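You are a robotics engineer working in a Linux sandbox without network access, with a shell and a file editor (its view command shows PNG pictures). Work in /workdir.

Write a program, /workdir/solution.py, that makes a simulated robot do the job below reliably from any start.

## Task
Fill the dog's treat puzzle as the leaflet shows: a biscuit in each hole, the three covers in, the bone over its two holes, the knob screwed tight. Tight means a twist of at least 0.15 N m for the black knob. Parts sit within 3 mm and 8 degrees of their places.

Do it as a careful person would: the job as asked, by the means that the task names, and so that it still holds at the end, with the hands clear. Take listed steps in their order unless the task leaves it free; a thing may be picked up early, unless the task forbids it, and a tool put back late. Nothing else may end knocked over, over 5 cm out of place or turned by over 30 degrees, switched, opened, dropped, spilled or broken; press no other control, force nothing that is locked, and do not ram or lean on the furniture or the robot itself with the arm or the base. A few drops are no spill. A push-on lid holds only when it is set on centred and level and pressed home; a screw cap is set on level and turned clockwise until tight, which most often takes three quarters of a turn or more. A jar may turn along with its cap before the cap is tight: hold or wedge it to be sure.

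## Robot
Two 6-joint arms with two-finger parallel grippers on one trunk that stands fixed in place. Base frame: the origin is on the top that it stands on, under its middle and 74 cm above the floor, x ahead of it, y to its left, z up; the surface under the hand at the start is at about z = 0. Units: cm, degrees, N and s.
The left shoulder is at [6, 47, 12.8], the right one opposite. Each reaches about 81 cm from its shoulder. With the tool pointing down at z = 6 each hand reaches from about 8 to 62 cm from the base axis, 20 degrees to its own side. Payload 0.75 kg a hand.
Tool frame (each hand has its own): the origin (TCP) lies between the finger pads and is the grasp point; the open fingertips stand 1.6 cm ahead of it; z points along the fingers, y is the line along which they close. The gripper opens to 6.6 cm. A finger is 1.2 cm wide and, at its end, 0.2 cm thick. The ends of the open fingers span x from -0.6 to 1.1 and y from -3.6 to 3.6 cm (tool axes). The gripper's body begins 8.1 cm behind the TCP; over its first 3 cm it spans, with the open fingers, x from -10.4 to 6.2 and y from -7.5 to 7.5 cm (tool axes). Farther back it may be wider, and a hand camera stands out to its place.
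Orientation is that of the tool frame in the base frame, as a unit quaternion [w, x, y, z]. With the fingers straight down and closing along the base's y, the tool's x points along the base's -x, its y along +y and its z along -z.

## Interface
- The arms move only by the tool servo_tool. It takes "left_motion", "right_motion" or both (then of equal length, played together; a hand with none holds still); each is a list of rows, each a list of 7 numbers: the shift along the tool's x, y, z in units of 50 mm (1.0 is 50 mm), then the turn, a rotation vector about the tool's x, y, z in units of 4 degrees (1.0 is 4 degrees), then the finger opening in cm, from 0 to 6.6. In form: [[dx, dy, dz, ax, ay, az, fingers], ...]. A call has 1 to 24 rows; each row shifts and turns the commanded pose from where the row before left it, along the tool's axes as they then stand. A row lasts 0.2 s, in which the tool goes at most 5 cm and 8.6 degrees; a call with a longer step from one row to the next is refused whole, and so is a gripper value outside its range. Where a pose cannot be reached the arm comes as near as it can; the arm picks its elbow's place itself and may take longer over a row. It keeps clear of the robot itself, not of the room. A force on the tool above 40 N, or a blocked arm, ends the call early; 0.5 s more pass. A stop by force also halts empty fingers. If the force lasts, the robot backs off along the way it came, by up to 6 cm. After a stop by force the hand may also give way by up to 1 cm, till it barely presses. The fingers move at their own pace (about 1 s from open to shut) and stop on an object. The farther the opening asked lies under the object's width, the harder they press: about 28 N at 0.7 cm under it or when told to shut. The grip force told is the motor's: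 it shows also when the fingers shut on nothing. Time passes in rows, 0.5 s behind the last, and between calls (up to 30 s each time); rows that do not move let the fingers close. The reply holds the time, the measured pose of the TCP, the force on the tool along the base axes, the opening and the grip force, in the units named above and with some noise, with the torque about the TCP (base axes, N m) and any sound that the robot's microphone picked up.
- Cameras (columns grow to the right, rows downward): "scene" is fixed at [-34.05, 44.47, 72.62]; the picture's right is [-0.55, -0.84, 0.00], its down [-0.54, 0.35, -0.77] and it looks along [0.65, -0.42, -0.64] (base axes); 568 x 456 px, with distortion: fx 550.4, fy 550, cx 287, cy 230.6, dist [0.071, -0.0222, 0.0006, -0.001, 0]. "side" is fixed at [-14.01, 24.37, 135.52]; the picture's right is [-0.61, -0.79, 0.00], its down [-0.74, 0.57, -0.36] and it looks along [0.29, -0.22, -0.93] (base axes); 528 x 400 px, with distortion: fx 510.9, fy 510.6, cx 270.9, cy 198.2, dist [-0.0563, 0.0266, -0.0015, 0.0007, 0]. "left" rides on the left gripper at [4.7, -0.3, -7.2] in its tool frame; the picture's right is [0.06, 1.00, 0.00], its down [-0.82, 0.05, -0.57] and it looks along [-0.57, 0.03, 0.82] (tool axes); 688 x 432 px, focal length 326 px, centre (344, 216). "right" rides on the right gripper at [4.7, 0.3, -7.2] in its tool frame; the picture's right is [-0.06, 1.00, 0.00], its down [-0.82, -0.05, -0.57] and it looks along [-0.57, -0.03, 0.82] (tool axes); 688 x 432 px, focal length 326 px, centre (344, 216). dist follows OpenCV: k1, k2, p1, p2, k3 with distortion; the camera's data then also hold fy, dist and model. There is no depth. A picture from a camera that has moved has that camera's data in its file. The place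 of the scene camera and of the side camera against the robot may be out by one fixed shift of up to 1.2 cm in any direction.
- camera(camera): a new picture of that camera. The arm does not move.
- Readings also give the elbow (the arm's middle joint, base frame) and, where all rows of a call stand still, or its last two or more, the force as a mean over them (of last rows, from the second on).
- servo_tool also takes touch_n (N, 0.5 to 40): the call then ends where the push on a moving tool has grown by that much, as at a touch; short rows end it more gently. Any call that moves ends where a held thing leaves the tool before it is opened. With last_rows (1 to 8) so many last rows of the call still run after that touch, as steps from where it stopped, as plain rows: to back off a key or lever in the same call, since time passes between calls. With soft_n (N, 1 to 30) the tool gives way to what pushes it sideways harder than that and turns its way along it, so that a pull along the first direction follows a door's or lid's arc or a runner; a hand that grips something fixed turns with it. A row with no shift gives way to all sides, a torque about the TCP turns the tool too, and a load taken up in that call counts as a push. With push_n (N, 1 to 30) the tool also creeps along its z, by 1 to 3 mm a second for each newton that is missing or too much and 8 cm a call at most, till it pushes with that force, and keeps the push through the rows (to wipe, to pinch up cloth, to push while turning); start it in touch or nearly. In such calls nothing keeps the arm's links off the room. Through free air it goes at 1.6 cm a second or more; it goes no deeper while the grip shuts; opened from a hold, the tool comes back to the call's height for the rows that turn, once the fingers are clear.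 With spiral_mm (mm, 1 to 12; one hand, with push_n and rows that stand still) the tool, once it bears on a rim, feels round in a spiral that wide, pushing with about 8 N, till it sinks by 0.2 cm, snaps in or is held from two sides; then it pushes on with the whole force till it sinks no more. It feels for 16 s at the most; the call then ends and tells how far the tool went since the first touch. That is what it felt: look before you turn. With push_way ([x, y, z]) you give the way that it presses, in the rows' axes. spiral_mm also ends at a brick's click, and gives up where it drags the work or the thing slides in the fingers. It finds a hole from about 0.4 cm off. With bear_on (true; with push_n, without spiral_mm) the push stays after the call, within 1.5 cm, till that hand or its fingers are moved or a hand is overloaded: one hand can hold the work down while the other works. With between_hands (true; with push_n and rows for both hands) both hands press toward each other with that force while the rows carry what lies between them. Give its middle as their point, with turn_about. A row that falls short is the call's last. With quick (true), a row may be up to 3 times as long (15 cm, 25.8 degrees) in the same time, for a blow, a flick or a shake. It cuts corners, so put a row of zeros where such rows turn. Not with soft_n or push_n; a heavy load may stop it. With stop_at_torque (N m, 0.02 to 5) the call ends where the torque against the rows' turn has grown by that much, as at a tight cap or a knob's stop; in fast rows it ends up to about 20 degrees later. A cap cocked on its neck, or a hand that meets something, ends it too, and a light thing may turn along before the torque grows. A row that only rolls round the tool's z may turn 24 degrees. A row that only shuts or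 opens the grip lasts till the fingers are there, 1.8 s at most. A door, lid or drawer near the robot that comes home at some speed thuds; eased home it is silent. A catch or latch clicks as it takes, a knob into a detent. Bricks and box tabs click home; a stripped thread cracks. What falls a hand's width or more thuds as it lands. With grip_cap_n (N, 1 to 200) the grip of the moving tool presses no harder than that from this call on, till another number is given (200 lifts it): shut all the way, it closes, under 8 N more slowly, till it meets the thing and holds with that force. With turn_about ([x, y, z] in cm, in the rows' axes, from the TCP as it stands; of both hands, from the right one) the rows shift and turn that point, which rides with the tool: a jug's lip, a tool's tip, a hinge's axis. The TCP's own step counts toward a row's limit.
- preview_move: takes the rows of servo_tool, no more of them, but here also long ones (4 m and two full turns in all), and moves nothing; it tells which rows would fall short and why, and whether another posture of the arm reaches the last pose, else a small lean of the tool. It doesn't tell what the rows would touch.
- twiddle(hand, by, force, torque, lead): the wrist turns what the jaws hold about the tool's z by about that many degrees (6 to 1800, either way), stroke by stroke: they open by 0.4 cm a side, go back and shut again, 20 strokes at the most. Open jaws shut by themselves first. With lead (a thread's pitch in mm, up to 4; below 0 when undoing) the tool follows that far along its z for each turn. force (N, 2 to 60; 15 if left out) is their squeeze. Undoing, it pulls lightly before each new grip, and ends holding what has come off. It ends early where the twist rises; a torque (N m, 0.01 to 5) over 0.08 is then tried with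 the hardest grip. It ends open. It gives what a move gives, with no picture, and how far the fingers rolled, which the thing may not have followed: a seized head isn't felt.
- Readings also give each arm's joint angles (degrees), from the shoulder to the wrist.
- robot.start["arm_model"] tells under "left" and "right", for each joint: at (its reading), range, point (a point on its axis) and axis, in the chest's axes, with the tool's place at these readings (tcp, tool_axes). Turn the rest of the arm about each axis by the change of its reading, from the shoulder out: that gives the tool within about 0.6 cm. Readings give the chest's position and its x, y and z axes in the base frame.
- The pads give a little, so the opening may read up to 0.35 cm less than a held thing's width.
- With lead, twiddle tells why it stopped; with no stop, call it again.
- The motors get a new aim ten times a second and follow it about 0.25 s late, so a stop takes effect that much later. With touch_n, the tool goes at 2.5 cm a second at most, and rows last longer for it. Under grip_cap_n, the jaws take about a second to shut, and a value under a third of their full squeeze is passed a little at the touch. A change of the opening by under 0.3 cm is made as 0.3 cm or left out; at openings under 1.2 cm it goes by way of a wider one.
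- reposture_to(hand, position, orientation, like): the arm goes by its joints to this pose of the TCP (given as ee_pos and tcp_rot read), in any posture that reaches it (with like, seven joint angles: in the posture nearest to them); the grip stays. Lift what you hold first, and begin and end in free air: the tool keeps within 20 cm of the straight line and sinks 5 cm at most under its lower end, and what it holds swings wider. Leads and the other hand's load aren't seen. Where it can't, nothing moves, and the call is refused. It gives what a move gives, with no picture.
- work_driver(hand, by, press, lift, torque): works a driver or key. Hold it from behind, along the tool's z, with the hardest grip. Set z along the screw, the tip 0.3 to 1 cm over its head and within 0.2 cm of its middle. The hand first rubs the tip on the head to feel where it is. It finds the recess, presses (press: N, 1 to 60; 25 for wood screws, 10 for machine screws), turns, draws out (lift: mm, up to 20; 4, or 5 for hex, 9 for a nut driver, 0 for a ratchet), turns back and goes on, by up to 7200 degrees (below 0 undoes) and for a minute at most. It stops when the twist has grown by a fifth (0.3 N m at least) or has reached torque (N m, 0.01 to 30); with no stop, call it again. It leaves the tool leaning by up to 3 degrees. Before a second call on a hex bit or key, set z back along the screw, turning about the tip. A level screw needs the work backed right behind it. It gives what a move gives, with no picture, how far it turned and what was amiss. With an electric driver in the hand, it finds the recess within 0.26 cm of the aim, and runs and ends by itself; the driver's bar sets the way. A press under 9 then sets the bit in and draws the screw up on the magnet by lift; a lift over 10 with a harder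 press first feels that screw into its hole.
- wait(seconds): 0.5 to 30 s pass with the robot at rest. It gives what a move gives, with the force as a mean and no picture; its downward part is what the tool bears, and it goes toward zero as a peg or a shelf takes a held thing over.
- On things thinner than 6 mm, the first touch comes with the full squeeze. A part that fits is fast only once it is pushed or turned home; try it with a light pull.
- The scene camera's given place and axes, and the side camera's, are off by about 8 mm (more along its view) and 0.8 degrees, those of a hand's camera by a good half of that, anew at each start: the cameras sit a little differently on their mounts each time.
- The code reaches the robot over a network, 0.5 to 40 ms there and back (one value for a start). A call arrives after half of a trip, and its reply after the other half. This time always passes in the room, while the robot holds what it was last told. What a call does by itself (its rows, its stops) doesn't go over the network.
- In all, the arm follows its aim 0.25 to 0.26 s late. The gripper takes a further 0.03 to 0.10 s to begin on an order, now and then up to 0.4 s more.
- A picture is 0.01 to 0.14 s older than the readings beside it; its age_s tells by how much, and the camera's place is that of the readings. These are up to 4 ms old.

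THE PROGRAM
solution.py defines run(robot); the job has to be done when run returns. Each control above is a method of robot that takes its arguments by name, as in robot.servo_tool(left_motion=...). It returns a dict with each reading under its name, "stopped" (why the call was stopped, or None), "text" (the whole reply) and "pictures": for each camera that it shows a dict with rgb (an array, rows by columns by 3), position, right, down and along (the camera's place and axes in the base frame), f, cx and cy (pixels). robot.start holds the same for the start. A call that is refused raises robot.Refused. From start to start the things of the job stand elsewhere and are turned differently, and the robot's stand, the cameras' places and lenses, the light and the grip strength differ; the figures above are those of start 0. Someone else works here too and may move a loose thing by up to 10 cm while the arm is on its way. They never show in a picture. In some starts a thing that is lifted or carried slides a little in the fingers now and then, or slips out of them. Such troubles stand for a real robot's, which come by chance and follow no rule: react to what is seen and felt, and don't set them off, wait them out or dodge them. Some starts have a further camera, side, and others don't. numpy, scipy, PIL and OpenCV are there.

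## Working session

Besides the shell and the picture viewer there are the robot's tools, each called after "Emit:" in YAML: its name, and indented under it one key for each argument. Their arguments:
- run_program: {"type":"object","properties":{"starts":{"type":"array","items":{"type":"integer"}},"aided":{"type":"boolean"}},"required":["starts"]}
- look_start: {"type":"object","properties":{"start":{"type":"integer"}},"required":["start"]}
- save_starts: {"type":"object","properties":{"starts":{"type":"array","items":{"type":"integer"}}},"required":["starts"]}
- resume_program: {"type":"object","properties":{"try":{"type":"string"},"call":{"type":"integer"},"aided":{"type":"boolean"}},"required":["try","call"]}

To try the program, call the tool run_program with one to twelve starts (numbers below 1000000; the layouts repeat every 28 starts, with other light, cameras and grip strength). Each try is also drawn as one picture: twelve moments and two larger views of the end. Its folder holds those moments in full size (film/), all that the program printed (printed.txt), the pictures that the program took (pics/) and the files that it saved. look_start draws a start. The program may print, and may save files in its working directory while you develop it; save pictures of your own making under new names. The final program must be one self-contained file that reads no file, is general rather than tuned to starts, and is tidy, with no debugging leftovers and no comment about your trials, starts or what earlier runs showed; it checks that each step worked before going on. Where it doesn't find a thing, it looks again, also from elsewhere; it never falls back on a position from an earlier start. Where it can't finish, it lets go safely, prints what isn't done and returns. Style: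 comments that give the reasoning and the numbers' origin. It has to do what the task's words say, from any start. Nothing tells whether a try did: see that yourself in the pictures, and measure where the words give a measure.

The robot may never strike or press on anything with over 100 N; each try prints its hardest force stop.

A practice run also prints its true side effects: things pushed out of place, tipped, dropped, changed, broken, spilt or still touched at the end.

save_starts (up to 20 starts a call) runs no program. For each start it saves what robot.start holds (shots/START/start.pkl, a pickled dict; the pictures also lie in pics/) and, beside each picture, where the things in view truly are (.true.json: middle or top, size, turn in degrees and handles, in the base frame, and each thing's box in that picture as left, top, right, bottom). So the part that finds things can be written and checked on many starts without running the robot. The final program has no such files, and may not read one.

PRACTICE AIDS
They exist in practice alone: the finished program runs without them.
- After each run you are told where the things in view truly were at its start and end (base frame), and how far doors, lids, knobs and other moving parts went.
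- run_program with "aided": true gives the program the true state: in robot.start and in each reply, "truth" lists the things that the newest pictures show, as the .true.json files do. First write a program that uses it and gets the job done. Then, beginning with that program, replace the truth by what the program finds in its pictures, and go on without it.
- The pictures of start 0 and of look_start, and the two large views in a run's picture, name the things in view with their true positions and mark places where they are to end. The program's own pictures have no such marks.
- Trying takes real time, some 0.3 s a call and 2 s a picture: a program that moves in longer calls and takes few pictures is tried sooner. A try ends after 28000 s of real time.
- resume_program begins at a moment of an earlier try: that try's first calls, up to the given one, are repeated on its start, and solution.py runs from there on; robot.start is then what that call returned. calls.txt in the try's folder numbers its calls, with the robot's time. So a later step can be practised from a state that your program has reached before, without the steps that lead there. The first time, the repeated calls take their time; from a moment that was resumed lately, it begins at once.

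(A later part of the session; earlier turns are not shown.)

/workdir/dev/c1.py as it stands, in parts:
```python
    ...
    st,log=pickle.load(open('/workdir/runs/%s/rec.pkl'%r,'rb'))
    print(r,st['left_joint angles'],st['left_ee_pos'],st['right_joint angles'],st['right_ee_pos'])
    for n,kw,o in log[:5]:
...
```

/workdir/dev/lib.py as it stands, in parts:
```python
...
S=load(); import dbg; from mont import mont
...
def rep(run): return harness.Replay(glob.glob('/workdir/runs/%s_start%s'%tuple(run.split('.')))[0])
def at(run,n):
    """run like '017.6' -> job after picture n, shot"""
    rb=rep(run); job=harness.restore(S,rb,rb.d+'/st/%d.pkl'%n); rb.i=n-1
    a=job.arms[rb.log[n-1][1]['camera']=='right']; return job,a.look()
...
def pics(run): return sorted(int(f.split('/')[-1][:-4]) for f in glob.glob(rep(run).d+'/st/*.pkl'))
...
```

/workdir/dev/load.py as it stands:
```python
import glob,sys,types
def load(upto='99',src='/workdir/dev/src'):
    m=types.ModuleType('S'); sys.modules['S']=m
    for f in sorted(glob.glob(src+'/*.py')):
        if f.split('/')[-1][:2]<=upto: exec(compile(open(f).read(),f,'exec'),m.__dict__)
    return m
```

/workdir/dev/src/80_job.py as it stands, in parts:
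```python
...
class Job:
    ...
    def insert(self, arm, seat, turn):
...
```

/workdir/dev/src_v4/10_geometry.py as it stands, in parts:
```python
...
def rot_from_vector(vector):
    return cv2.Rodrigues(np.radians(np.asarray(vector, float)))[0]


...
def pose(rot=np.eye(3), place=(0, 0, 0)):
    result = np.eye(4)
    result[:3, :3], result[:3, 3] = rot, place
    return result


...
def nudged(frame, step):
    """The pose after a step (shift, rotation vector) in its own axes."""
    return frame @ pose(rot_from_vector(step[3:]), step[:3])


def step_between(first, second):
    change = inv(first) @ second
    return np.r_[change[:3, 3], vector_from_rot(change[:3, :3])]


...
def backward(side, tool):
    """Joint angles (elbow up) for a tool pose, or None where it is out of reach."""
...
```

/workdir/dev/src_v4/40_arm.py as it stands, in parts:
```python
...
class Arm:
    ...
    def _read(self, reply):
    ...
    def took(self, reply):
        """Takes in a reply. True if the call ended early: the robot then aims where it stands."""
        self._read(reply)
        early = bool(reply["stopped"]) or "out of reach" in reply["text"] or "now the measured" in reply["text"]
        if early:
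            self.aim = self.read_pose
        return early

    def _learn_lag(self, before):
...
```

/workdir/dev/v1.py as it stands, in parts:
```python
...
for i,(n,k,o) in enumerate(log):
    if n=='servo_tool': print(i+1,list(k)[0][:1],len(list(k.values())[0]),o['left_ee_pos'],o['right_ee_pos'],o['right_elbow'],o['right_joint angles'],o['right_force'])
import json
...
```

```bash
cd /workdir/dev; awk -F'[# ]' '($2>=380 && $2<=560) || /^   !/' ../runs/045_start406/out.txt | cut -c1-200 | head -70; sed -n 305,335p src/80_job.py
```

```text
   ! call 255 servo_tool None ["right hand out of reach, approached as far as the arm can: row 21 (row 21: the arm would meet the robot's body; short by 1.2 cm and 2.0 degrees)"]
#381 t747 put_in R square cover _
#381 t747  line_up R square cover _
#383     measure_hold _ -> True hold [1.01 0.03 3.82] axis [-15.69  -1.16 -55.1 ] at [20.32 12.94 8.31|-9.9 1.0] [([20.5, 12.9, 10.0], -11.0, 0)]
#383     track_board _ -> True [25.10 12.32 3.51|-92.3 0.1]
#387     settle [20.9  12.48  4.21] 0.10 0.20 [1.01 0.03 3.82] -> False 3 calls miss [-0.09 -0.32 -0.22]
#388     measure_hold _ -> True hold [0.98 0.01 3.8 ] axis [-14.33  -0.11 -55.48] at [21.02 12.82 4.46|-3.7 2.4] [([21.2, 12.7, 6.2], -3.0, 2)]
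#388     track_board _ -> True [25.09 12.27 3.49|-92.0 0.1]
#391     settle [20.9  12.42  4.18] 0.10 0.20 [0.98 0.01 3.8 ] -> True 2 calls miss [ 0.07  0.02 -0.12]
#392     measure_hold _ -> True hold [1.   0.   3.83] axis [-14.93  -0.03 -55.32] at [20.83 12.39 4.27|-1.8 1.0] [([21.0, 12.4, 6.0], -2.0, 1)]
#392     track_board _ -> True [25.09 12.29 3.50|-92.0 0.0]
#400     settle [20.89 12.44  3.69] 0.06 0.12 [1.   0.   3.83] -> False 8 calls miss [-0.06 -0.31 -0.43]
#430     lower R [1.   0.   3.83] [20.89 12.44  2.64] -> False 30 calls miss [-0.04 -0.22 -1.74] F [-0.5  0.5 -1.6]
#430    insert R square cover _ -> False 
#430    settle [20.89 12.44  4.49] 0.50 0.40 [1.   0.   3.83] -> True 0 calls miss [-0.04 -0.22  0.11]
#430 t787  line_up R square cover _
#433     measure_hold _ -> True hold [0.99 0.01 3.81] axis [-14.67   0.   -55.39] at [21.00 12.83 8.47|-1.6 0.7] [([21.2, 12.7, 10.2], -2.0, 1)]
#433     track_board _ -> True [25.06 12.32 3.51|-92.3 0.1]
#437     settle [20.87 12.49  4.2 ] 0.10 0.20 [0.99 0.01 3.81] -> False 3 calls miss [-0.19 -0.29 -0.25]
#438     measure_hold _ -> True hold [0.99 0.01 3.81] axis [-14.69  -0.05 -55.38] at [21.05 12.78 4.45|-2.5 0.3] [([21.2, 12.7, 6.2], -2.0, 0)]
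#438     track_board _ -> True [25.10 12.27 3.50|-92.0 0.1]
#441     settle [20.91 12.42  4.19] 0.10 0.20 [0.99 0.01 3.81] -> False 3 calls miss [-0.15 -0.39 -0.24]
#442     measure_hold _ -> True hold [0.98 0.01 3.8 ] axis [-14.46  -0.06 -55.45] at [21.06 12.81 4.44|-2.6 0.6] [([21.2, 12.7, 6.2], -2.0, 0)]
#442     track_board _ -> True [25.11 12.27 3.49|-92.0 0.1]
#445     settle [20.91 12.41  4.18] 0.10 0.20 [0.98 0.01 3.8 ] -> False 3 calls miss [ 0.02 -0.26 -0.08]
#446     measure_hold _ -> True hold [1.01 0.01 3.84] axis [-15.25  -0.04 -55.23] at [20.89 12.66 4.22|-2.6 0.7] [([21.1, 12.6, 6.0], -2.0, 0)]
#446     track_board _ -> True [25.09 12.27 3.46|-92.0 0.0]
#454     settle [20.9  12.42  3.66] 0.06 0.12 [1.01 0.01 3.84] -> False 8 calls miss [-0.05 -0.22 -0.26]
#484     lower R [1.01 0.01 3.84] [20.9  12.42  2.61] -> False 30 calls miss [-0.1  -0.4  -0.88] F [ 3.4 13.1 -0.8]
#484    insert R square cover _ -> False 
#486    settle [20.9  12.42  4.46] 0.50 0.40 [1.01 0.01 3.84] -> True 2 calls miss [-0.08 -0.31 -0.03]
#486 t831  line_up R square cover _
#489     measure_hold _ -> True hold [1.02 0.01 3.8 ] axis [-15.36   0.01 -55.2 ] at [20.94 12.95 8.33|-2.0 0.5] [([21.2, 12.8, 10.1], -2.0, 1)]
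#489     track_board _ -> True [25.06 12.33 3.49|-92.3 0.1]
#493     settle [20.86 12.5   4.19] 0.10 0.20 [1.02 0.01 3.8 ] -> False 3 calls miss [-0.07 -0.22 -0.15]
#494     measure_hold _ -> True hold [1.03 0.01 3.81] axis [-15.51  -0.05 -55.16] at [20.93 12.70 4.32|-2.7 0.8] [([21.1, 12.6, 6.1], -2.0, 1)]
#494     track_board _ -> True [25.11 12.28 3.49|-92.0 0.1]
#497     settle [20.91 12.43  4.18] 0.10 0.20 [1.03 0.01 3.81] -> False 3 calls miss [-0.14 -0.15 -0.11]
#498     measure_hold _ -> True hold [1.03 0.   3.83] axis [-15.84   0.02 -55.07] at [21.06 12.58 4.27|-2.7 0.4] [([21.3, 12.5, 6.0], -2.0, 1)]
#498     track_board _ -> True [25.11 12.28 3.51|-92.0 0.1]
#500     settle [20.91 12.43  3.7 ] 0.06 0.12 [1.03 0.   3.83] -> True 2 calls miss [ 0.02 -0.04 -0.08]
#530     lower R [1.03 0.   3.83] [20.91 12.42  2.65] -> False 30 calls miss [-0.02 -0.16 -0.71] F [ 0.6  6.1 -0.6]
#530    insert R square cover _ -> False 
#531    settle [20.91 12.43  4.5 ] 0.50 0.40 [1.03 0.   3.83] -> True 1 calls miss [-0.11 -0.15 -0.3 ]
#531 SETBACK in put_in: the square cover does not go in
#533 t870 set_aside R
#533 t870  put_down R [12.00 13.00 0.00|0.0 0.0]
#535     measure_hold _ -> True hold [1.16 0.02 3.77] axis [-18.41  -0.21 -54.26] at [11.86 13.10 8.73|-0.5 2.0] [([12.1, 13.1, 10.5], 0.0, 2)]
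#535     track_board _ -> True [25.07 12.25 3.43|-92.2 0.0]
#539     lower R [1.16 0.02 3.77] [12.   13.   -0.05] -> True 3 calls miss [-0.08  0.09  0.02] F [-0.6  2.1  2.5]
#540     fingers 3.10 -> None gap 3.13
#543    new square cover [12.03 12.84 -0.08|0.2 0.4]
#543   plan_fetch square cover -> (square cover[12.03 12.84 -0.08|0.2 0.0] move(0.2 left tilt 0 turn 90)[20.87 12.42 2.63|-92.2 0.0] True) cpu 0.0
#543 t880 take L square cover[12.03 12.84 -0.08|0.2 0.0] [-0.00 -0.30 3.49|0.0 180.0]
#548    sight L square cover[12.03 12.84 -0.08|0.2 0.0] 2.00 -> None 
#550    sight L square cover[11.95 12.74 0.03|0.4 0.0] 0.80 -> None 
#551    settle [11.93 12.75  2.63] 0.15 0.30 [0.3  0.   1.39] -> True 1 calls miss [ 0.02  0.03 -0.05]
#552    settle [11.93 12.75  2.13] 0.08 0.10 [0.3  0.   1.39] -> True 1 calls miss [ 0.04 -0.04 -0.03]
#553    fingers 0 200 -> None gap 1.94
#555 t899 put_in L square cover _
#555 t899  line_up L square cover _
#557     measure_hold _ -> True hold [0.26 0.01 3.55] axis [  0.31  -0.01 -57.3 ] at [20.74 12.22 8.02|-2.7 0.3] [([21.0, 12.3, 9.7], -3.0, 0)]
#557     track_board _ -> True [25.05 12.26 3.49|-92.4 0.2]
   ! call 761 servo_tool stopped in row 21 (left hand): the torque grew by the amount asked; the commanded pose is now the measured one ['stopped in row 21 (left hand): the torque grew by the amount a
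        """
        circles, limit = list(circles), max(6.5, arm.force[2] + 2.5)
        guided = carry(arm.tool, point)[2] - 0.45
        for _ in range(30):
            at, caught = carry(arm.tool, point), arm.force[2] > limit
            short = (place - at) * (UP if at[2] < guided else 1)
            if short[2] > (-0.3 if caught else -0.15):
                return True
            if caught and not circles:
                break
            goal = arm.tool[:3, 3] + (*short[:2], -0.05 if caught else max(short[2], -0.35))
            arm.shift_to(*(goal + at_height(circle(circles.pop(0), count=8), 0) if caught else ()), goal)
        return False

    def way_in(self, seat):
        """Pairs of heights: the part is centred exactly at the first and then lowered to the second."""
        if seat.kind is BISCUIT:  # the fingertips stay out of the hole, so it drops the rest of the way
            tips = carry(inv(self.hold), np.vstack(both_fingers(FINGER_HULL, BISCUIT.width)))[:, 2].min()
            return [(seat.rim + 0.2, seat.rim - tips + 0.25)]
        if seat.kind is BONE:  # the stud widens into a sleeve 1.5 cm over the board
            return [(seat.rim + 0.2, seat.rim - 0.6), (1.7, -0.05)]
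        return [(seat.rim + 0.2, (THREAD_START if seat.kind is KNOB else seat.local[2, 3]) - 0.05)]

    def insert(self, arm, seat, turn):
        wanted = functools.partial(self.over_seat, seat, turn)
        for over, down in self.way_in(seat):
            arm.settle(wanted(over)[:3, 3], 0.1 if seat.kind is BISCUIT else 0.06, 0.12, self.hold[:3, 3], tries=8)
            if not self.lower(arm, self.hold[:3, 3], wanted(down)[:3, 3], circles=(0.2, 0.3, 0.45)):
                return False
        if seat.kind is BISCUIT:  # it has 0.3 cm of room all round, and lands about where it is let go
            arm.settle(wanted(down)[:3, 3], 0.1, 0.3, self.hold[:3, 3], tries=3)
```

```bash
cd /workdir/dev; cat > /tmp/e2.py <<'E'
import sys; sys.path.insert(0,'/workdir/dev')
from lib import *
rb=rep('045.406')
for n in list(range(384,412))+list(range(446,462)):
    name,args,r=rb.log[n-1][:3]
    if name!='servo_tool': print(n,name); continue
    rows=np.array(args['right_motion'])
    print(n,len(rows),'shift',np.round(rows[:,:3].sum(0)*5,2),'rot',np.round(rows[:,3:6].sum(0)*4,2),r['right_joint angles'],r['right_ee_pos'],r['right_force'],r['stopped'])
print(rb.log[404][2]['text'][:1500])
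E
OMP_NUM_THREADS=1 python /tmp/e2.py; cat src/10_geometry.py | sed -n 95,168p
```

```text
384 2 shift [ 0.34 -0.99  1.83] rot [-1.33 -2.58 -7.54] [76.6, 47.3, 0.0, 45.0, -2.8, 71.2, -0.4] [21.22, 12.87, 8.53] [4.6, 20.1, 0.1] None
385 2 shift [0.22 0.73 0.52] rot [ 0. -0.  0.] [76.8, 47.1, 0.0, 46.3, -2.8, 69.8, -0.2] [21.0, 12.89, 7.93] [4.5, 18.0, -0.9] None
386 1 shift [ 0.08  0.02 -0.01] rot [ 0. -0.  0.] [76.8, 47.1, 0.0, 46.5, -2.8, 69.7, -0.2] [21.0, 12.9, 7.89] [4.5, 18.2, -0.4] None
387 1 shift [ 0.03  0.02 -0.  ] rot [ 0. -0.  0.] [76.8, 47.1, 0.0, 46.5, -2.8, 69.7, -0.2] [20.99, 12.89, 7.9] [4.4, 17.8, -0.2] None
388 camera
389 1 shift [-0.04 -0.48  0.71] rot [-1.43  2.22 -1.24] [76.3, 48.6, 0.0, 42.3, -1.4, 73.4, -2.7] [21.1, 12.99, 8.51] [-4.7, -16.5, -2.3] None
390 2 shift [ 0.23  0.51 -0.52] rot [0. 0. 0.] [76.3, 48.9, 0.0, 43.1, -1.4, 73.5, -2.6] [21.06, 12.66, 7.71] [4.4, 17.8, 0.2] None
391 1 shift [-0.09  0.07  0.04] rot [0. 0. 0.] [76.4, 48.9, 0.0, 43.0, -1.4, 73.8, -2.6] [20.9, 12.61, 7.73] [-1.0, -5.6, -4.3] None
392 camera
393 1 shift [ 0.18 -0.42  0.92] rot [0. 0. 0.] [76.4, 48.8, 0.0, 43.2, -1.4, 72.5, -2.6] [21.03, 12.96, 7.74] [1.0, 7.7, 1.9] None
394 2 shift [-0.   -0.01 -0.35] rot [0. 0. 0.] [76.4, 48.8, 0.0, 43.3, -1.4, 72.6, -2.6] [21.06, 12.93, 7.73] [1.5, 7.4, 0.5] None
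395 2 shift [-0.01  0.47  0.14] rot [0. 0. 0.] [76.4, 48.8, 0.0, 43.3, -1.4, 72.6, -2.6] [21.06, 12.93, 7.72] [2.1, 10.2, 2.1] None
396 2 shift [-0.    0.03 -0.01] rot [0. 0. 0.] [76.4, 48.8, 0.0, 43.3, -1.4, 72.7, -2.6] [21.05, 12.9, 7.71] [0.1, -1.3, -0.4] None
397 2 shift [-0.    0.03  0.06] rot [0. 0. 0.] [76.4, 48.8, 0.0, 43.3, -1.4, 72.7, -2.6] [21.04, 12.9, 7.71] [0.7, 4.3, 0.6] None
398 2 shift [0.   0.02 0.06] rot [0. 0. 0.] [76.4, 48.8, 0.0, 43.4, -1.4, 72.5, -2.5] [20.99, 12.9, 7.64] [3.6, 10.0, 1.1] None
399 1 shift [ 0.02 -0.47 -0.2 ] rot [0. 0. 0.] [76.4, 48.8, 0.0, 43.5, -1.4, 72.6, -2.5] [20.95, 12.83, 7.55] [0.5, 4.8, -0.4] None
400 1 shift [ 0.   -0.04  0.23] rot [0. 0. 0.] [76.4, 48.8, 0.0, 43.6, -1.4, 72.3, -2.5] [21.01, 12.9, 7.58] [0.9, 8.2, 1.3] None
401 1 shift [-0.01 -0.02 -0.36] rot [0. 0. 0.] [76.4, 48.8, 0.0, 43.6, -1.4, 72.7, -2.5] [20.97, 12.78, 7.53] [-0.8, -1.6, -1.6] None
402 1 shift [ 0.02 -0.01  0.32] rot [0. 0. 0.] [76.4, 48.8, 0.0, 43.6, -1.4, 72.6, -2.5] [20.98, 12.82, 7.55] [-0.6, -1.0, -1.0] None
403 1 shift [-0.   -0.02 -0.01] rot [0. 0. 0.] [76.4, 48.8, 0.0, 43.6, -1.4, 72.6, -2.5] [20.99, 12.83, 7.55] [0.4, -1.3, -0.7] None
404 1 shift [-0.01 -0.02 -0.2 ] rot [0. 0. 0.] [76.4, 48.8, 0.0, 43.6, -1.4, 72.6, -2.5] [20.99, 12.81, 7.55] [-0.2, 0.8, -1.3] None
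405 1 shift [ 0.   -0.01  0.  ] rot [0. 0. 0.] [76.4, 48.8, 0.0, 43.5, -1.4, 72.6, -2.5] [20.99, 12.81, 7.56] [-0.3, 0.2, -0.8] None
406 1 shift [-0.01 -0.01 -0.01] rot [0. 0. 0.] [76.4, 48.8, 0.0, 43.5, -1.4, 72.6, -2.5] [21.0, 12.81, 7.57] [-0.5, 0.6, -0.8] None
407 1 shift [-0.   -0.   -0.01] rot [0. 0. 0.] [76.4, 48.8, 0.0, 43.5, -1.4, 72.8, -2.6] [20.99, 12.76, 7.57] [-3.1, -10.4, -2.6] None
408 1 shift [0.   0.01 0.21] rot [0. 0. 0.] [76.4, 48.8, 0.0, 43.4, -1.4, 72.7, -2.6] [21.01, 12.79, 7.63] [-1.4, -2.8, -1.5] None
409 1 shift [-0.03  0.46  0.07] rot [0. 0. 0.] [76.4, 48.8, 0.0, 43.4, -1.4, 72.5, -2.5] [21.01, 12.88, 7.65] [1.4, 4.7, 0.6] None
410 1 shift [-0.01 -0.05 -0.29] rot [0. 0. 0.] [76.4, 48.8, 0.0, 43.4, -1.4, 72.6, -2.5] [20.99, 12.88, 7.65] [1.6, 7.3, 0.5] None
411 1 shift [ 0.01 -0.42 -0.26] rot [0. 0. 0.] [76.4, 48.8, 0.0, 43.5, -1.4, 72.9, -2.6] [20.97, 12.76, 7.65] [1.7, 7.7, -0.6] None
446 camera
447 2 shift [ 0.09 -0.43  0.49] rot [-0. -0.  0.] [76.4, 49.0, 0.0, 42.7, -1.4, 72.7, -2.0] [21.03, 13.05, 7.88] [2.6, 11.1, 0.1] None
448 2 shift [-0.01 -0.04 -0.01] rot [-0. -0.  0.] [76.3, 49.0, 0.0, 43.4, -1.4, 72.3, -2.1] [21.08, 12.94, 7.53] [3.1, 16.1, 0.5] None
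449 1 shift [ 0.04  0.46 -0.02] rot [-0. -0.  0.] [76.3, 48.9, 0.0, 43.4, -1.4, 72.3, -2.1] [21.08, 12.93, 7.52] [3.8, 12.5, -0.4] None
450 1 shift [-0.    0.02 -0.  ] rot [-0. -0.  0.] [76.3, 48.9, 0.0, 43.8, -1.4, 72.2, -2.0] [21.05, 12.87, 7.33] [4.9, 18.0, 0.5] None
451 1 shift [0.02 0.01 0.  ] rot [-0. -0.  0.] [76.3, 48.9, 0.0, 43.8, -1.4, 72.2, -2.0] [21.05, 12.87, 7.34] [2.0, 8.5, -1.9] None
452 1 shift [-0.    0.01  0.  ] rot [-0. -0.  0.] [76.3, 48.9, 0.0, 43.8, -1.4, 72.3, -2.0] [21.03, 12.81, 7.34] [1.6, 5.3, -2.2] None
453 1 shift [-0.03  0.    0.  ] rot [-0. -0.  0.] [76.3, 48.9, 0.0, 43.8, -1.4, 72.3, -2.0] [21.03, 12.81, 7.36] [1.8, 4.6, -1.6] None
454 1 shift [-0.  0.  0.] rot [-0. -0.  0.] [76.4, 48.9, 0.0, 43.8, -1.4, 72.3, -2.0] [21.02, 12.82, 7.39] [2.1, 4.7, -3.1] None
455 1 shift [ 0.   -0.01  0.08] rot [-0. -0.  0.] [76.4, 48.8, 0.0, 43.8, -1.4, 72.3, -2.0] [21.02, 12.85, 7.4] [2.5, 8.8, -1.3] None
456 1 shift [ 0.03 -0.42  0.  ] rot [-0. -0.  0.] [76.4, 48.8, 0.0, 43.8, -1.4, 72.1, -2.0] [21.03, 12.9, 7.43] [0.6, 3.4, -0.9] None
457 1 shift [ 0.04 -0.02 -0.03] rot [-0. -0.  0.] [76.4, 48.8, 0.0, 43.8, -1.4, 72.1, -2.0] [21.04, 12.9, 7.44] [0.4, 3.5, -2.3] None
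458 1 shift [-0.   -0.   -0.01] rot [-0. -0.  0.] [76.3, 48.8, 0.0, 43.8, -1.4, 72.1, -2.0] [21.03, 12.87, 7.48] [0.3, 3.5, -2.6] None
459 1 shift [-0.01 -0.01 -0.04] rot [-0. -0.  0.] [76.3, 48.8, 0.0, 43.9, -1.4, 71.9, -2.0] [21.01, 12.9, 7.4] [3.9, 16.9, 1.6] None
460 1 shift [ 0.04 -0.02  0.06] rot [-0. -0.  0.] [76.3, 48.8, 0.0, 44.0, -1.4, 71.9, -2.0] [21.01, 12.89, 7.41] [2.1, 12.3, -0.9] None
461 1 shift [ 0.   -0.02  0.  ] rot [-0. -0.  0.] [76.3, 48.8, 0.0, 44.0, -1.4, 71.9, -2.0] [21.02, 12.89, 7.42] [2.4, 11.1, -0.9] None
time_s: 768.8
left_ee_pos: [38.56, 44.02, 18.01]
left_tcp_rot: [0.016, -0.025, 1.0, 0.006]
left_force: [-1.8, -0.7, -0.2]
left_wrist_torque: [0.01, 0.01, -0.04]
left_finger_gap: 6.61
left_finger_force: 0.0
left_joint angles: [5.8, -6.4, 0.0, 106.5, -0.9, 78.2, 8.7]
left_elbow: [8.6, 46.7, 43.3]
right_ee_pos: [20.99, 12.81, 7.56]
right_tcp_rot: [0.112, -0.631, 0.764, 0.07]
right_force: [-0.3, 0.2, -0.8]
right_wrist_torque: [0.09, -0.03, -0.07]
right_finger_gap: 1.94
right_finger_force: 32.1
right_joint angles: [76.4, 48.8, 0.0, 43.5, -1.4, 72.6, -2.5]
right_elbow: [12.21, -21.31, 28.11]
right joints allow a turn about the tool's z of: [170.0, -170.0]
chest position: [0.01, 0.01, 12.8]
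chest axes: [[1.0, 0.0, 0.0], [0.0, 1.0, 0.0], [0.0, 0.0, 1.0]]
    """Distance of two poses, seen from above."""
    return norm(first[:2, 3] - second[:2, 3])


def ramp(value, low, high):
    return np.clip((value - low) / (high - low), 0, 1)


def unit(vectors):
    return vectors / (norm(vectors, axis=-1, keepdims=True) + 1e-12)


# ---------------------------------------------------------------------------
# The arms. Link lengths and joint ranges are those of robot.start["arm_model"].
# ---------------------------------------------------------------------------

SHOULDER = {"left": np.array([6.0, 47.0, 12.8]), "right": np.array([6.0, -47.0, 12.8])}
UPPER_ARM = np.array([5.95, 0.0, 30.0])
FOREARM = 30.0
WRIST_TO_TCP = 19.97
JOINT_LOW = np.array([-175.0, -104.0, 2.0, -175.0, -105.0, -175.0])
JOINT_HIGH = np.array([175.0, 70.0, 178.0, 175.0, 126.0, 175.0])


def arm_chain(side, q):
    """Elbow, wrist and tool pose at the joint angles q."""
    upper = rot_z(q[0]) @ rot_y(q[1])
    fore = upper @ rot_y(q[2])
    tool = fore @ rot_z(q[3]) @ rot_y(q[4]) @ rot_z(q[5])
    elbow = SHOULDER[side] + upper @ UPPER_ARM
    wrist = elbow + FOREARM * fore[:, 2]
    return elbow, wrist, pose(tool, wrist + WRIST_TO_TCP * tool[:, 2])


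def forward(side, q):
    return arm_chain(side, q)[2]


def point_rates(side, q, point=(0, 0, 0)):
    """How far a point of the tool goes for a degree of each joint (3 x 6)."""
    here = carry(forward(side, q), point)
    return np.array([carry(forward(side, q + change), point) - here for change in 0.01 * np.eye(6)]).T / 0.01


def backward(side, tool):
    """Joint angles (elbow up) for a tool pose, or None where it is out of reach."""
    wrist = tool[:3, 3] - WRIST_TO_TCP * tool[:3, 2] - SHOULDER[side]
    upper, crank = norm(UPPER_ARM), np.arctan2(UPPER_ARM[0], UPPER_ARM[2])
    cosine = (wrist @ wrist - upper**2 - FOREARM**2) / (2 * upper * FOREARM)
    if abs(cosine) > 1:
        return None
    bend = np.arccos(cosine)
    pitch = np.arctan2(norm(wrist[:2]), wrist[2])
    pitch -= np.arctan2(FOREARM * np.sin(bend), upper + FOREARM * cosine)
    q = np.degrees([np.arctan2(wrist[1], wrist[0]), pitch - crank, bend + crank])
    rest = (rot_z(q[0]) @ rot_y(q[1] + q[2])).T @ tool[:3, :3]
    hand = [np.arctan2(rest[1, 2], rest[0, 2]), np.arccos(np.clip(rest[2, 2], -1, 1)),
            np.arctan2(rest[2, 1], -rest[2, 0])]
    return np.r_[q, np.degrees(hand)]


def hand_pose(place, yaw, tilt=0.0):
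    """Fingers down and closing level; tilt swings them forward, towards the heading yaw."""
    return pose(rot_z(yaw) @ rot_y(180 - tilt), place)


def nearest_side(place):
    return "left" if place[1] > 0 else "right"


def heading(side, place):
    """The yaw at which the hand faces away from its shoulder."""
    away = np.asarray(place)[:2] - SHOULDER[side][:2]
    return np.degrees(np.arctan2(away[1], away[0]))
```

```bash
cd /workdir/dev; cat > /tmp/e3.py <<'E'
import sys; sys.path.insert(0,'/workdir/dev')
from lib import *
np.set_printoptions(precision=2,suppress=True,linewidth=170)
run='045.406'; rb=rep(run)
for n0,n1 in ((383,388),(388,392),(392,416)):
    job,sh=at(run,n0); a=sh.arm; print('offsets',a.offsets)
    print(n0,'lag',S.backward(a.side,a.aim)-a.q,'middle',a.middle)
    for n in range(n0+1,n1):
        name,args,r=rb.log[n-1][:3]
        before=a.q
        for row in np.array(args['right_motion']):
            a.aim=a.aim@S.pose(S.rot_from_vector(row[3:6]*4),row[:3]*5)
        a._read(r); a._learn_lag(before)
        print(n,'q',a.q,'lag',S.backward(a.side,a.aim)-a.q,'middle',a.middle,a.force, a.torque)
E
OMP_NUM_THREADS=1 python /tmp/e3.py
```

```text
offsets [-0.31 -0.59  0.12  1.11  0.62  2.22]
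383 lag [-0.3  -3.08  6.08 -0.27 -3.49  0.54] middle [-0.54 -2.    2.   -0.37 -2.    0.29]
384 q [76.59 47.25 44.95 -2.8  71.17 -0.4 ] lag [-0.57 -2.87  3.09 -0.19 -1.85 -0.32] middle [-0.33 -2.    2.   -0.29 -1.95 -0.07] [ 4.6 20.1  0.1] [-0.05 -0.04 -0.06]
385 q [76.79 47.14 46.32 -2.8  69.81 -0.2 ] lag [-0.05 -2.82  3.   -0.45 -1.66  0.32] middle [-0.29 -2.    2.   -0.35 -1.76  0.07] [ 4.5 18.  -0.9] [-0.08  0.01  0.08]
386 q [76.79 47.11 46.46 -2.8  69.65 -0.2 ] lag [-0.03 -3.02  3.31 -0.46 -1.73  0.36] middle [-0.27 -2.    2.   -0.36 -1.76  0.11] [ 4.5 18.2 -0.4] [-0.16  0.04  0.05]
387 q [76.8  47.09 46.47 -2.8  69.67 -0.2 ] lag [-0.02 -3.08  3.46 -0.47 -1.82  0.38] middle [-0.26 -2.    2.   -0.37 -1.76  0.13] [ 4.4 17.8 -0.2] [-0.08  0.1   0.04]
offsets [-0.31 -0.59  0.12  1.11  0.62  2.22]
388 lag [-0.02 -3.08  3.46 -0.47 -1.82  0.38] middle [-0.26 -2.    2.   -0.37 -1.76  0.13]
389 q [76.3  48.59 42.27 -1.4  73.37 -2.7 ] lag [-0.55 -1.28  2.26 -0.05 -1.22 -0.03] middle [-0.31 -1.98  2.   -0.15 -1.32  0.22] [ -4.7 -16.5  -2.3] [ 0.02 -0.06 -0.1 ]
390 q [76.27 48.88 43.06 -1.41 73.47 -2.6 ] lag [ 0.01 -2.9   3.16 -0.2  -1.66  0.43] middle [-0.23 -2.    2.   -0.15 -1.56  0.22] [ 4.4 17.8  0.2] [-0.09  0.07  0.06]
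391 q [76.4  48.88 42.99 -1.4  73.8  -2.6 ] lag [-0.05 -2.57  2.67 -0.23 -1.74  0.5 ] middle [-0.23 -2.    2.   -0.15 -1.64  0.25] [-1.  -5.6 -4.3] [0.14 0.02 0.08]
offsets [-0.31 -0.59  0.12  1.11  0.62  2.22]
392 lag [-0.05 -2.57  2.67 -0.23 -1.74  0.5 ] middle [-0.23 -2.    2.   -0.15 -1.64  0.25]
393 q [76.36 48.85 43.21 -1.41 72.48 -2.6 ] lag [-0.47 -2.1   3.37 -0.09 -1.81  0.05] middle [-0.23 -2.    2.   -0.15 -1.71  0.25] [1.  7.7 1.9] [-0.11 -0.01 -0.09]
394 q [76.33 48.83 43.25 -1.42 72.53 -2.6 ] lag [-0.45 -2.45  3.37 -0.08 -1.52  0.03] middle [-0.23 -2.    2.   -0.15 -1.62  0.25] [1.5 7.4 0.5] [ 0.09 -0.03 -0.08]
395 q [76.33 48.84 43.25 -1.42 72.52 -2.6 ] lag [ 0.03 -2.32  3.4  -0.22 -1.68  0.55] middle [-0.21 -2.    2.   -0.15 -1.62  0.3 ] [ 2.1 10.2  2.1] [-0.1   0.06  0.05]
396 q [76.34 48.84 43.25 -1.42 72.62 -2.6 ] lag [ 0.06 -2.32  3.39 -0.23 -1.76  0.58] middle [-0.18 -2.    2.   -0.15 -1.66  0.33] [ 0.1 -1.3 -0.4] [0.02 0.05 0.06]
397 q [76.34 48.84 43.25 -1.42 72.62 -2.6 ] lag [ 0.07 -2.26  3.38 -0.24 -1.82  0.6 ] middle [-0.17 -2.    2.   -0.15 -1.72  0.35] [0.7 4.3 0.6] [-0.06  0.05  0.08]
398 q [76.38 48.83 43.4  -1.4  72.48 -2.5 ] lag [ 0.05 -2.19  3.24 -0.26 -1.74  0.52] middle [-0.17 -2.    2.   -0.16 -1.72  0.35] [ 3.6 10.   1.1] [-0.13  0.07  0.1 ]
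399 q [76.4  48.84 43.51 -1.4  72.59 -2.5 ] lag [-0.45 -2.41  3.13 -0.12 -1.65  0.01] middle [-0.21 -2.    2.   -0.16 -1.72  0.26] [ 0.5  4.8 -0.4] [ 0.07 -0.01 -0.04]
400 q [76.37 48.8  43.58 -1.41 72.28 -2.5 ] lag [-0.46 -2.13  3.02 -0.1  -1.56 -0.04] middle [-0.22 -2.    2.   -0.16 -1.66  0.21] [0.9 8.2 1.3] [-0.08  0.04 -0.06]
401 q [76.38 48.82 43.58 -1.41 72.66 -2.5 ] lag [-0.49 -2.48  2.99 -0.09 -1.56 -0.06] middle [-0.25 -2.    2.   -0.16 -1.66  0.19] [-0.8 -1.6 -1.6] [ 0.11  0.   -0.07]
402 q [76.38 48.82 43.57 -1.41 72.56 -2.5 ] lag [-0.51 -2.19  3.04 -0.09 -1.79 -0.08] middle [-0.27 -2.    2.   -0.16 -1.69  0.17] [-0.6 -1.  -1. ] [-0.13  0.03 -0.05]
403 q [76.37 48.82 43.55 -1.41 72.54 -2.5 ] lag [-0.52 -2.2   3.05 -0.08 -1.76 -0.1 ] middle [-0.28 -2.    2.   -0.16 -1.69  0.15] [ 0.4 -1.3 -0.7] [-0.12  0.03 -0.06]
404 q [76.37 48.81 43.57 -1.41 72.57 -2.5 ] lag [-0.53 -2.38  3.01 -0.07 -1.58 -0.12] middle [-0.29 -2.    2.   -0.16 -1.68  0.13] [-0.2  0.8 -1.3] [ 0.09 -0.05 -0.09]
405 q [76.37 48.83 43.52 -1.41 72.61 -2.5 ] lag [-0.54 -2.4   3.08 -0.07 -1.63 -0.12] middle [-0.3  -2.    2.   -0.16 -1.68  0.13] [-0.3  0.2 -0.8] [ 0.09 -0.03 -0.07]
406 q [76.36 48.82 43.52 -1.41 72.6  -2.5 ] lag [-0.54 -2.38  3.04 -0.07 -1.6  -0.13] middle [-0.3  -2.    2.   -0.16 -1.68  0.12] [-0.5  0.6 -0.8] [ 0.07 -0.05 -0.12]
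407 q [76.36 48.82 43.5  -1.41 72.79 -2.6 ] lag [-0.54 -2.38  3.05 -0.07 -1.77 -0.04] middle [-0.3  -2.    2.   -0.16 -1.68  0.12] [ -3.1 -10.4  -2.6] [ 0.08 -0.02 -0.04]
408 q [76.35 48.8  43.43 -1.42 72.74 -2.6 ] lag [-0.52 -2.15  3.1  -0.07 -1.93 -0.03] middle [-0.3  -2.    2.   -0.16 -1.83  0.12] [-1.4 -2.8 -1.5] [-0.11  0.02 -0.07]
409 q [76.36 48.82 43.41 -1.41 72.51 -2.5 ] lag [-0.07 -2.04  3.05 -0.21 -1.73  0.37] middle [-0.3  -2.    2.   -0.16 -1.83  0.12] [1.4 4.7 0.6] [-0.08  0.09  0.02]
410 q [76.38 48.83 43.38 -1.41 72.57 -2.5 ] lag [-0.13 -2.3   3.01 -0.2  -1.47  0.32] middle [-0.3  -2.    2.   -0.16 -1.57  0.12] [1.6 7.3 0.5] [0.11 0.   0.01]
411 q [76.37 48.76 43.45 -1.41 72.87 -2.6 ] lag [-0.55 -2.49  2.91 -0.07 -1.5  -0.04] middle [-0.31 -2.    2.   -0.16 -1.57  0.12] [ 1.7  7.7 -0.6] [ 0.08  0.   -0.1 ]
412 q [76.36 48.76 43.46 -1.41 72.78 -2.6 ] lag [-0.55 -2.23  3.04 -0.06 -1.8  -0.05] middle [-0.31 -2.    2.   -0.16 -1.7   0.12] [0.3 3.7 0.6] [-0.09  0.   -0.05]
413 q [76.36 48.75 43.47 -1.41 72.7  -2.6 ] lag [-0.55 -2.11  3.01 -0.06 -1.82 -0.05] middle [-0.31 -2.    2.   -0.16 -1.72  0.12] [-0.6 -0.3  0.3] [-0.09  0.03 -0.08]
414 q [76.36 48.75 43.47 -1.41 72.7  -2.6 ] lag [-0.55 -2.11  3.01 -0.06 -1.82 -0.05] middle [-0.31 -2.    2.   -0.16 -1.72  0.12] [-1.3 -0.8  0.8] [-0.12 -0.01 -0.05]
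415 q [76.35 48.75 43.47 -1.42 72.69 -2.6 ] lag [-0.55 -2.11  3.01 -0.06 -1.81 -0.05] middle [-0.31 -2.    2.   -0.16 -1.72  0.12] [ 0.1  0.3 -1.3] [-0.13 -0.03 -0.07]
```

```bash
cd /workdir/dev; cat > /tmp/e4.py <<'E'
import sys; sys.path.insert(0,'/workdir/dev')
from lib import *
np.set_printoptions(precision=2,suppress=True,linewidth=170)
run='045.406'; rb=rep(run)
print([l for l in rb.log[254][2]['text'].split('\n') if 'left' not in l[:5]])
print(len(rb.log[254][1]['right_motion']))
for n in pics(run):
    if n<225 or n>400: continue
    job,sh=at(run,n); a=sh.arm
    if a.side!='right': continue
    b=S.backward(a.side,a.aim)
    d=a.aim@S.inv(a.read_pose)
    print(n,'q',a.q,'lag',None if b is None else b-a.q,'d',a.aim[:3,3]-a.read_pose[:3,3],S.step_between(np.eye(4),d)[3:])
E
OMP_NUM_THREADS=1 python /tmp/e4.py; grep -h "out of reach" ../runs/0[234]*/out.txt | cut -c1-260 | sort | uniq | head -20; grep -l "out of reach" ../runs/0[34]*/out.txt
```

```text
['time_s: 557.0', 'right_ee_pos: [2.39, -8.45, 24.24]', 'right_tcp_rot: [0.005, 0.925, -0.379, 0.02]', 'right_force: [1.3, -9.8, -4.5]', 'right_wrist_torque: [0.09, 0.02, -0.03]', 'right_finger_gap: 6.61', 'right_finger_force: 0.0', 'right_joint angles: [96.2, 6.6, 0.0, 79.1, -1.8, 96.0, -39.4]', 'right_elbow: [5.0, -37.7, 41.89]', "right hand out of reach, approached as far as the arm can: row 21 (row 21: the arm would meet the robot's body; short by 1.2 cm and 2.0 degrees)", "right joints allow a turn about the tool's z of: [210.0, -130.0]", 'chest position: [0.01, 0.01, 12.8]', 'chest axes: [[1.0, 0.0, 0.0], [0.0, 1.0, 0.0], [0.0, 0.0, 1.0]]']
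23
228 q [80.73 14.   68.68 -1.89 98.99 -2.  ] lag [-0.39 -0.49 -0.89  1.1   0.03 -0.32] d [-0.07  0.14  0.8 ] [1.44 0.95 0.09]
234 q [103.03  -8.83  96.13  -2.18  94.24 -40.5 ] lag [-1.51 -0.73 -1.86  1.34  0.27 -1.51] d [0.27 0.38 1.35] [1.86 1.8  0.22]
236 q [97.59 -3.25 91.69 -1.41 81.87 -3.  ] lag [-0.86 -0.46 -1.13  1.43  0.02 -0.18] d [0.04 0.26 0.96] [ 1.4   1.52 -0.48]
250 q [69.    6.74 78.29 -2.1  96.17 -1.8 ] lag [-0.22  0.29 -1.64  1.1   0.71 -0.29] d [-0.11  0.36  0.64] [1.01 0.77 0.23]
257 q [83.79 -1.79 87.   -0.7  94.69 -1.9 ] lag [-0.37 -1.13  0.91 -0.01  0.01  0.44] d [ 0.17 -0.56  0.21] [ 0.18 -0.01 -0.72]
259 q [94.71  5.41 78.52 -1.19 96.31 -2.1 ] lag [-0.06  0.28 -0.58  0.13  0.2   0.03] d [-0.02  0.16  0.12] [-0.05  0.15 -0.04]
265 q [ 63.39  21.45  54.18  -1.7  103.85  -2.1 ] lag [-0.42 -0.46  0.95 -0.55 -0.68 -0.19] d [ 0.42 -0.32 -0.11] [-0.08 -0.59 -0.26]
271 q [ 58.51  28.09  43.27  -1.29 108.37  -2.7 ] lag [-0.17 -1.57  2.75 -0.76 -1.65 -0.09] d [ 0.18 -0.47 -0.06] [-0.08 -0.8  -0.14]
273 q [ 97.32   4.44  78.55  -1.89  95.42 -41.1 ] lag [ 0.14 -1.2   1.16 -0.08 -0.41  0.12] d [-0.   -0.46  0.2 ] [0.37 0.04 0.08]
283 q [ 94.85   2.53  81.37  -2.22  95.36 -41.2 ] lag [ 0.02  0.16 -0.59  0.14  0.4   0.19] d [-0.07  0.06  0.2 ] [-0.04  0.13 -0.13]
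289 q [39.87 15.47 72.58 -1.31 72.1  -2.3 ] lag [-0.08 -0.51 -0.01 -0.82 -0.55  0.12] d [ 0.29 -0.2   0.53] [ 0.04 -1.33 -0.1 ]
291 q [  8.9  -29.14 111.64  -0.8   96.2  -44.1 ] lag [-0.1  -1.4   0.64 -1.33  0.44  0.02] d [-0.57 -0.59  0.17] [-1.27 -0.5  -0.29]
297 q [38.79 16.08 70.24 -1.3  73.16 -2.1 ] lag [-0.07 -0.36 -0.09 -0.99 -0.4   0.15] d [ 0.31 -0.25  0.43] [-0.31 -1.24 -0.16]
299 q [37.76 21.39 63.54 -1.31 75.06 -2.1 ] lag [-0.29 -0.65  0.2  -0.84 -0.33  0.25] d [ 0.28 -0.47  0.52] [-0.2  -1.11 -0.51]
301 q [37.24 20.41 64.59 -0.98 74.99 -2.1 ] lag [-0.24 -2.25  1.7  -1.01 -0.93  0.25] d [-0.13 -0.8   1.09] [ 0.16 -1.65 -0.51]
303 q [36.51 18.51 67.67 -1.   73.67 -2.3 ] lag [-0.24 -2.05  1.5  -1.11 -0.92  0.45] d [-0.06 -0.77  1.01] [ 0.03 -1.76 -0.75]
305 q [34.48 27.36 54.19 -1.11 78.46 -2.2 ] lag [-0.22 -1.37  1.47 -1.04 -1.04  0.46] d [ 0.09 -0.62  0.53] [-0.17 -1.33 -0.75]
307 q [ 8.02 26.28 51.33 -0.99 93.14 -1.6 ] lag [-0.51 -3.01  1.43 -1.13 -1.08 -0.18] d [-0.46 -0.92  1.93] [-0.77 -2.77 -0.63]
373 q [ 41.51 -19.63 135.49  12.    51.41 -50.4 ] lag [-0.22 -1.3   0.92 -1.    0.09  0.32] d [-0.14 -0.61  0.04] [-0.5  -0.73 -0.13]
375 q [ 43.46 -11.68 138.16  13.58  42.26 -50.8 ] lag [-0.05 -0.29  0.7  -1.07 -0.09  0.72] d [-0.12 -0.49 -0.24] [-0.9  -0.24  0.02]
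383 q [77.87 50.28 32.8  -4.21 81.91  7.8 ] lag [-0.3  -3.08  6.08 -0.27 -3.49  0.54] d [ 0.27 -0.59 -0.09] [ 0.5  -0.34 -0.58]
388 q [76.8  47.09 46.47 -2.8  69.67 -0.2 ] lag [-0.02 -3.08  3.46 -0.47 -1.82  0.38] d [ 0.06 -0.46  1.34] [ 1.23 -0.64 -0.19]
392 q [76.4  48.88 42.99 -1.4  73.8  -2.6 ] lag [-0.05 -2.57  2.67 -0.23 -1.74  0.5 ] d [ 0.08 -0.18  1.27] [ 1.61 -0.48 -0.37]
   ! call 10 servo_tool None ['left hand out of reach, approached as far as the arm can: row 1 (row 1: joint 3, 5 at its end (1 is at the shoulder); short by 2.9 cm and 1.0 degrees)']
   ! call 11 servo_tool None ['left hand out of reach, approached as far as the arm can: row 1 (row 1: joint 3, 5 at its end (1 is at the shoulder); short by 3.0 cm and 1.0 degrees)']
   ! call 116 servo_tool None ["left hand out of reach, approached as far as the arm can: row 4 (row 4: the arm would meet the robot's body; short by 0.5 cm and 0.0 degrees)"]
   ! call 12 servo_tool None ['left hand out of reach, approached as far as the arm can: row 1 (row 1: joint 3, 5 at its end (1 is at the shoulder); short by 3.0 cm and 1.0 degrees)']
   ! call 124 servo_tool None ["left hand out of reach, approached as far as the arm can: row 3 (row 3: the arm would meet the robot's body; short by 0.4 cm and 0.0 degrees)"]
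   ! call 13 servo_tool None ['left hand out of reach, approached as far as the arm can: row 1 (row 1: joint 3, 5 at its end (1 is at the shoulder); short by 3.0 cm and 1.0 degrees)']
   ! call 132 servo_tool None ["left hand out of reach, approached as far as the arm can: row 3 (row 3: the arm would meet the robot's body; short by 0.4 cm and 0.0 degrees)"]
   ! call 140 servo_tool None ["left hand out of reach, approached as far as the arm can: row 3 (row 3: the arm would meet the robot's body; short by 0.5 cm and 0.0 degrees)"]
   ! call 148 servo_tool None ["left hand out of reach, approached as far as the arm can: row 3 (row 3: the arm would meet the robot's body; short by 0.6 cm and 0.0 degrees)"]
   ! call 159 servo_tool None ["left hand out of reach, approached as far as the arm can: row 1 (row 1: the arm would meet the robot's body; short by 2.0 cm and 2.0 degrees)"]
   ! call 164 servo_tool None ["left hand out of reach, approached as far as the arm can: row 1 (row 1: the arm would meet the robot's body; short by 0.3 cm and 0.0 degrees)"]
   ! call 169 servo_tool None ["left hand out of reach, approached as far as the arm can: row 1 (row 1: the arm would meet the robot's body; short by 0.4 cm and 0.0 degrees)"]
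   ! call 170 servo_tool None ["left hand out of reach, approached as far as the arm can: row 2 (row 2: the arm would meet the robot's body; short by 0.3 cm and 0.0 degrees)"]
   ! call 174 servo_tool None ["left hand out of reach, approached as far as the arm can: row 1 (row 1: the arm would meet the robot's body; short by 0.6 cm and 0.0 degrees)"]
   ! call 176 servo_tool None ["left hand out of reach, approached as far as the arm can: row 4 (row 4: the arm would meet the robot's body; short by 0.8 cm and 0.0 degrees)"]
   ! call 179 servo_tool None ["left hand out of reach, approached as far as the arm can: row 1 (row 1: the arm would meet the robot's body; short by 0.4 cm and 0.0 degrees)"]
   ! call 184 servo_tool None ["left hand out of reach, approached as far as the arm can: row 2 (row 2: the arm would meet the robot's body; short by 1.4 cm and 0.0 degrees)"]
   ! call 187 servo_tool None ["left hand out of reach, approached as far as the arm can: row 4 (row 4: the arm would meet the robot's body; short by 0.4 cm and 0.0 degrees)"]
   ! call 189 servo_tool None ["left hand out of reach, approached as far as the arm can: row 1 (row 1: the arm would meet the robot's body; short by 0.4 cm and 0.0 degrees)"]
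   ! call 194 servo_tool None ["left hand out of reach, approached as far as the arm can: row 2 (row 2: the arm would meet the robot's body; short by 1.6 cm and 0.0 degrees)"]
../runs/039_start309/out.txt
../runs/040_start322/out.txt
../runs/041_start322/out.txt
../runs/045_start406/out.txt
```

```bash
cd /workdir/dev; sed -n 1,95p src/10_geometry.py | grep -n -A8 "def step_between\|def nudged"; cat > /tmp/e5.py <<'E'
import sys; sys.path.insert(0,'/workdir/dev')
from lib import *
from scipy.optimize import least_squares
np.set_printoptions(precision=2,suppress=True,linewidth=190)
def segs(run,side):
    rb=rep(run); a=S.Arm(rb,side); out=[[]]; why=['start']; first=[a.aim]
    for n,(name,args,r,*_) in enumerate(rb.log,1):
        if name!='servo_tool' or side+'_motion' not in args or not isinstance(r,dict): continue
        rows=np.array(args[side+'_motion']); before=a.q
        for row in rows: a.aim=a.aim@S.pose(S.rot_from_vector(row[3:6]*4),row[:3]*5)
        if a.took(r): out.append([]); why.append('%d %s'%(n,(r['stopped'] or 'reach')[-70:-40])); first.append(a.aim); continue
        out[-1].append((n,a.aim,a.q,a.q-before))
    return zip(why,first,out)
for run in sys.argv[1:]:
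  for side in ('left','right'):
    for why,first,seg in segs(run,side):
        if len(seg)<8: continue
        def lags(x):
            E=S.nudged(first,x)@S.inv(first)
            return np.array([(b-q if (b:=S.backward(side,E@aim)) is not None else np.zeros(6)) for n,aim,q,dq in seg])
        sd=np.array([.25,1.5,1.0,.15,.5,.25])
        f=least_squares(lambda x:np.r_[(lags(x)/sd).ravel(),x/2],np.zeros(6),loss='soft_l1')
        L0,L=lags(np.zeros(6)),lags(f.x)
        print(run,side,why,len(seg),'E',f.x,'\n    raw mean',L0.mean(0),'sd',L0.std(0),'max',abs(L0).max(0),'\n    fit mean',L.mean(0),'sd',L.std(0),'max',abs(L).max(0))
E
OMP_NUM_THREADS=1 python /tmp/e5.py 045.406 045.409 045.412
```

```text
63:def nudged(frame, step):
64-    """The pose after a step (shift, rotation vector) in its own axes."""
65-    return frame @ pose(rot_from_vector(step[3:]), step[:3])
66-
67-
68:def step_between(first, second):
69-    change = inv(first) @ second
70-    return np.r_[change[:3, 3], vector_from_rot(change[:3, :3])]
71-
72-
73-def yaw_of(frame):
74-    return np.degrees(np.arctan2(frame[1, 0] - frame[0, 1], frame[0, 0] + frame[1, 1]))
75-
76-
045.406 left start 354 E [ 0.01 -0.05 -0.45  0.13 -0.59  0.05] 
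    raw mean [ 0.05 -0.28  0.19 -0.39 -0.63  0.12] sd [0.33 0.61 0.56 0.33 0.34 0.34] max [1.04 2.11 2.42 1.22 1.74 1.31] 
    fit mean [ 0.01 -0.55 -0.47  0.   -0.11 -0.02] sd [0.3  0.57 0.58 0.17 0.32 0.3 ] max [0.93 2.29 3.63 0.5  1.32 0.88]
045.406 left 761 e grew by the amount asked; th 19 E [-0.15 -0.04 -0.58  0.28 -0.82 -1.15] 
    raw mean [-0.03 -0.04 -0.23  0.05 -0.02  1.19] sd [0.23 0.49 0.35 0.23 0.16 0.53] max [0.55 1.28 1.01 0.92 0.33 2.45] 
    fit mean [-0.02 -0.78 -0.28  0.   -0.07  0.09] sd [0.21 0.48 0.33 0.09 0.17 0.49] max [0.41 2.   1.05 0.19 0.41 1.33]
045.406 right start 21 E [-0.2   0.   -0.57  0.17 -1.07 -0.17] 
    raw mean [-0.3  -0.39 -0.56  0.85  0.06 -0.11] sd [0.39 0.41 1.   0.46 0.42 0.5 ] max [1.51 1.13 2.66 1.58 1.22 1.51] 
    fit mean [-0.01 -0.65 -0.54  0.01 -0.07 -0.02] sd [0.34 0.44 0.77 0.27 0.4  0.46] max [0.84 1.46 2.24 0.47 0.97 1.1 ]
045.406 right 255  222 E [-0.19 -0.21 -0.62  0.78 -0.64 -0.42] 
    raw mean [-0.22 -1.97  2.43 -0.31 -1.33  0.29] sd [0.29 0.93 1.08 0.36 0.69 0.3 ] max [0.94 3.89 6.08 1.43 3.49 2.  ] 
    fit mean [ 0.01 -1.22 -0.44 -0.01 -0.13 -0.01] sd [0.24 0.72 0.5  0.18 0.31 0.29] max [0.6  2.41 2.17 0.62 1.38 1.52]
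045.409 left start 231 E [ 0.04  0.09 -0.85  1.11 -0.46 -0.02] 
    raw mean [-0.06 -0.06  0.17  0.32 -0.24 -0.14] sd [0.31 0.58 0.59 0.45 0.33 0.43] max [1.7  2.37 2.54 1.49 1.65 1.6 ] 
    fit mean [ 0.   -0.7  -0.43  0.   -0.09  0.  ] sd [0.27 0.53 0.53 0.13 0.27 0.33] max [0.66 2.68 1.69 0.43 0.79 0.93]
045.409 left 467 e grew by the amount asked; th 20 E [ 0.11  0.13 -0.46 -0.74  0.24 -1.77] 
    raw mean [-0.07 -0.03 -0.21 -0.08  0.02  1.71] sd [0.18 0.47 0.49 0.23 0.19 0.6 ] max [0.39 1.07 1.74 0.8  0.44 2.81] 
    fit mean [ 0.01 -0.65 -0.23  0.01 -0.07  0.03] sd [0.18 0.42 0.37 0.12 0.17 0.52] max [0.41 1.49 0.96 0.24 0.41 1.07]
045.409 right start 124 E [-0.06  0.03 -0.76 -0.8  -0.82  0.01] 
    raw mean [ 0.02 -0.44  0.65  0.13 -0.56  0.07] sd [0.26 0.78 0.87 0.58 0.54 0.4 ] max [0.66 3.54 4.32 1.14 2.15 1.08] 
    fit mean [-0.01 -0.69 -0.55  0.02 -0.14 -0.  ] sd [0.23 0.68 0.64 0.18 0.34 0.31] max [0.55 2.62 2.83 0.48 1.35 0.76]
045.412 left start 201 E [ 0.1  -0.03 -0.78  0.97 -0.8   0.2 ] 
    raw mean [ 0.13 -0.26  0.16 -0.02 -0.16 -0.07] sd [0.23 0.55 0.5  0.45 0.3  0.41] max [0.62 1.57 1.28 1.48 0.87 1.23] 
    fit mean [-0.01 -1.   -0.37 -0.01 -0.1   0.02] sd [0.23 0.55 0.51 0.16 0.29 0.31] max [0.53 2.25 1.75 0.52 0.76 0.99]
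045.412 left 386 e grew by the amount asked; th 21 E [-0.28  0.08 -0.79  0.24 -1.06 -0.74] 
    raw mean [-0.14 -0.29 -0.14  0.12 -0.05  0.66] sd [0.19 0.4  0.47 0.29 0.33 0.49] max [0.59 0.86 1.52 1.33 0.79 1.77] 
    fit mean [ 0.01 -0.93 -0.48  0.01 -0.15  0.12] sd [0.17 0.37 0.34 0.11 0.27 0.46] max [0.31 1.47 1.39 0.41 0.59 1.2 ]
045.412 right start 104 E [-0.1   0.03 -0.77 -0.83 -0.75 -0.04] 
    raw mean [ 0.06 -0.34  0.42  0.17 -0.43  0.08] sd [0.24 0.68 0.67 0.44 0.41 0.36] max [0.53 1.98 2.04 0.93 1.59 0.93] 
    fit mean [-0.   -0.73 -0.55  0.01 -0.12 -0.03] sd [0.25 0.63 0.59 0.14 0.29 0.29] max [0.54 2.24 1.9  0.35 0.88 0.64]
```

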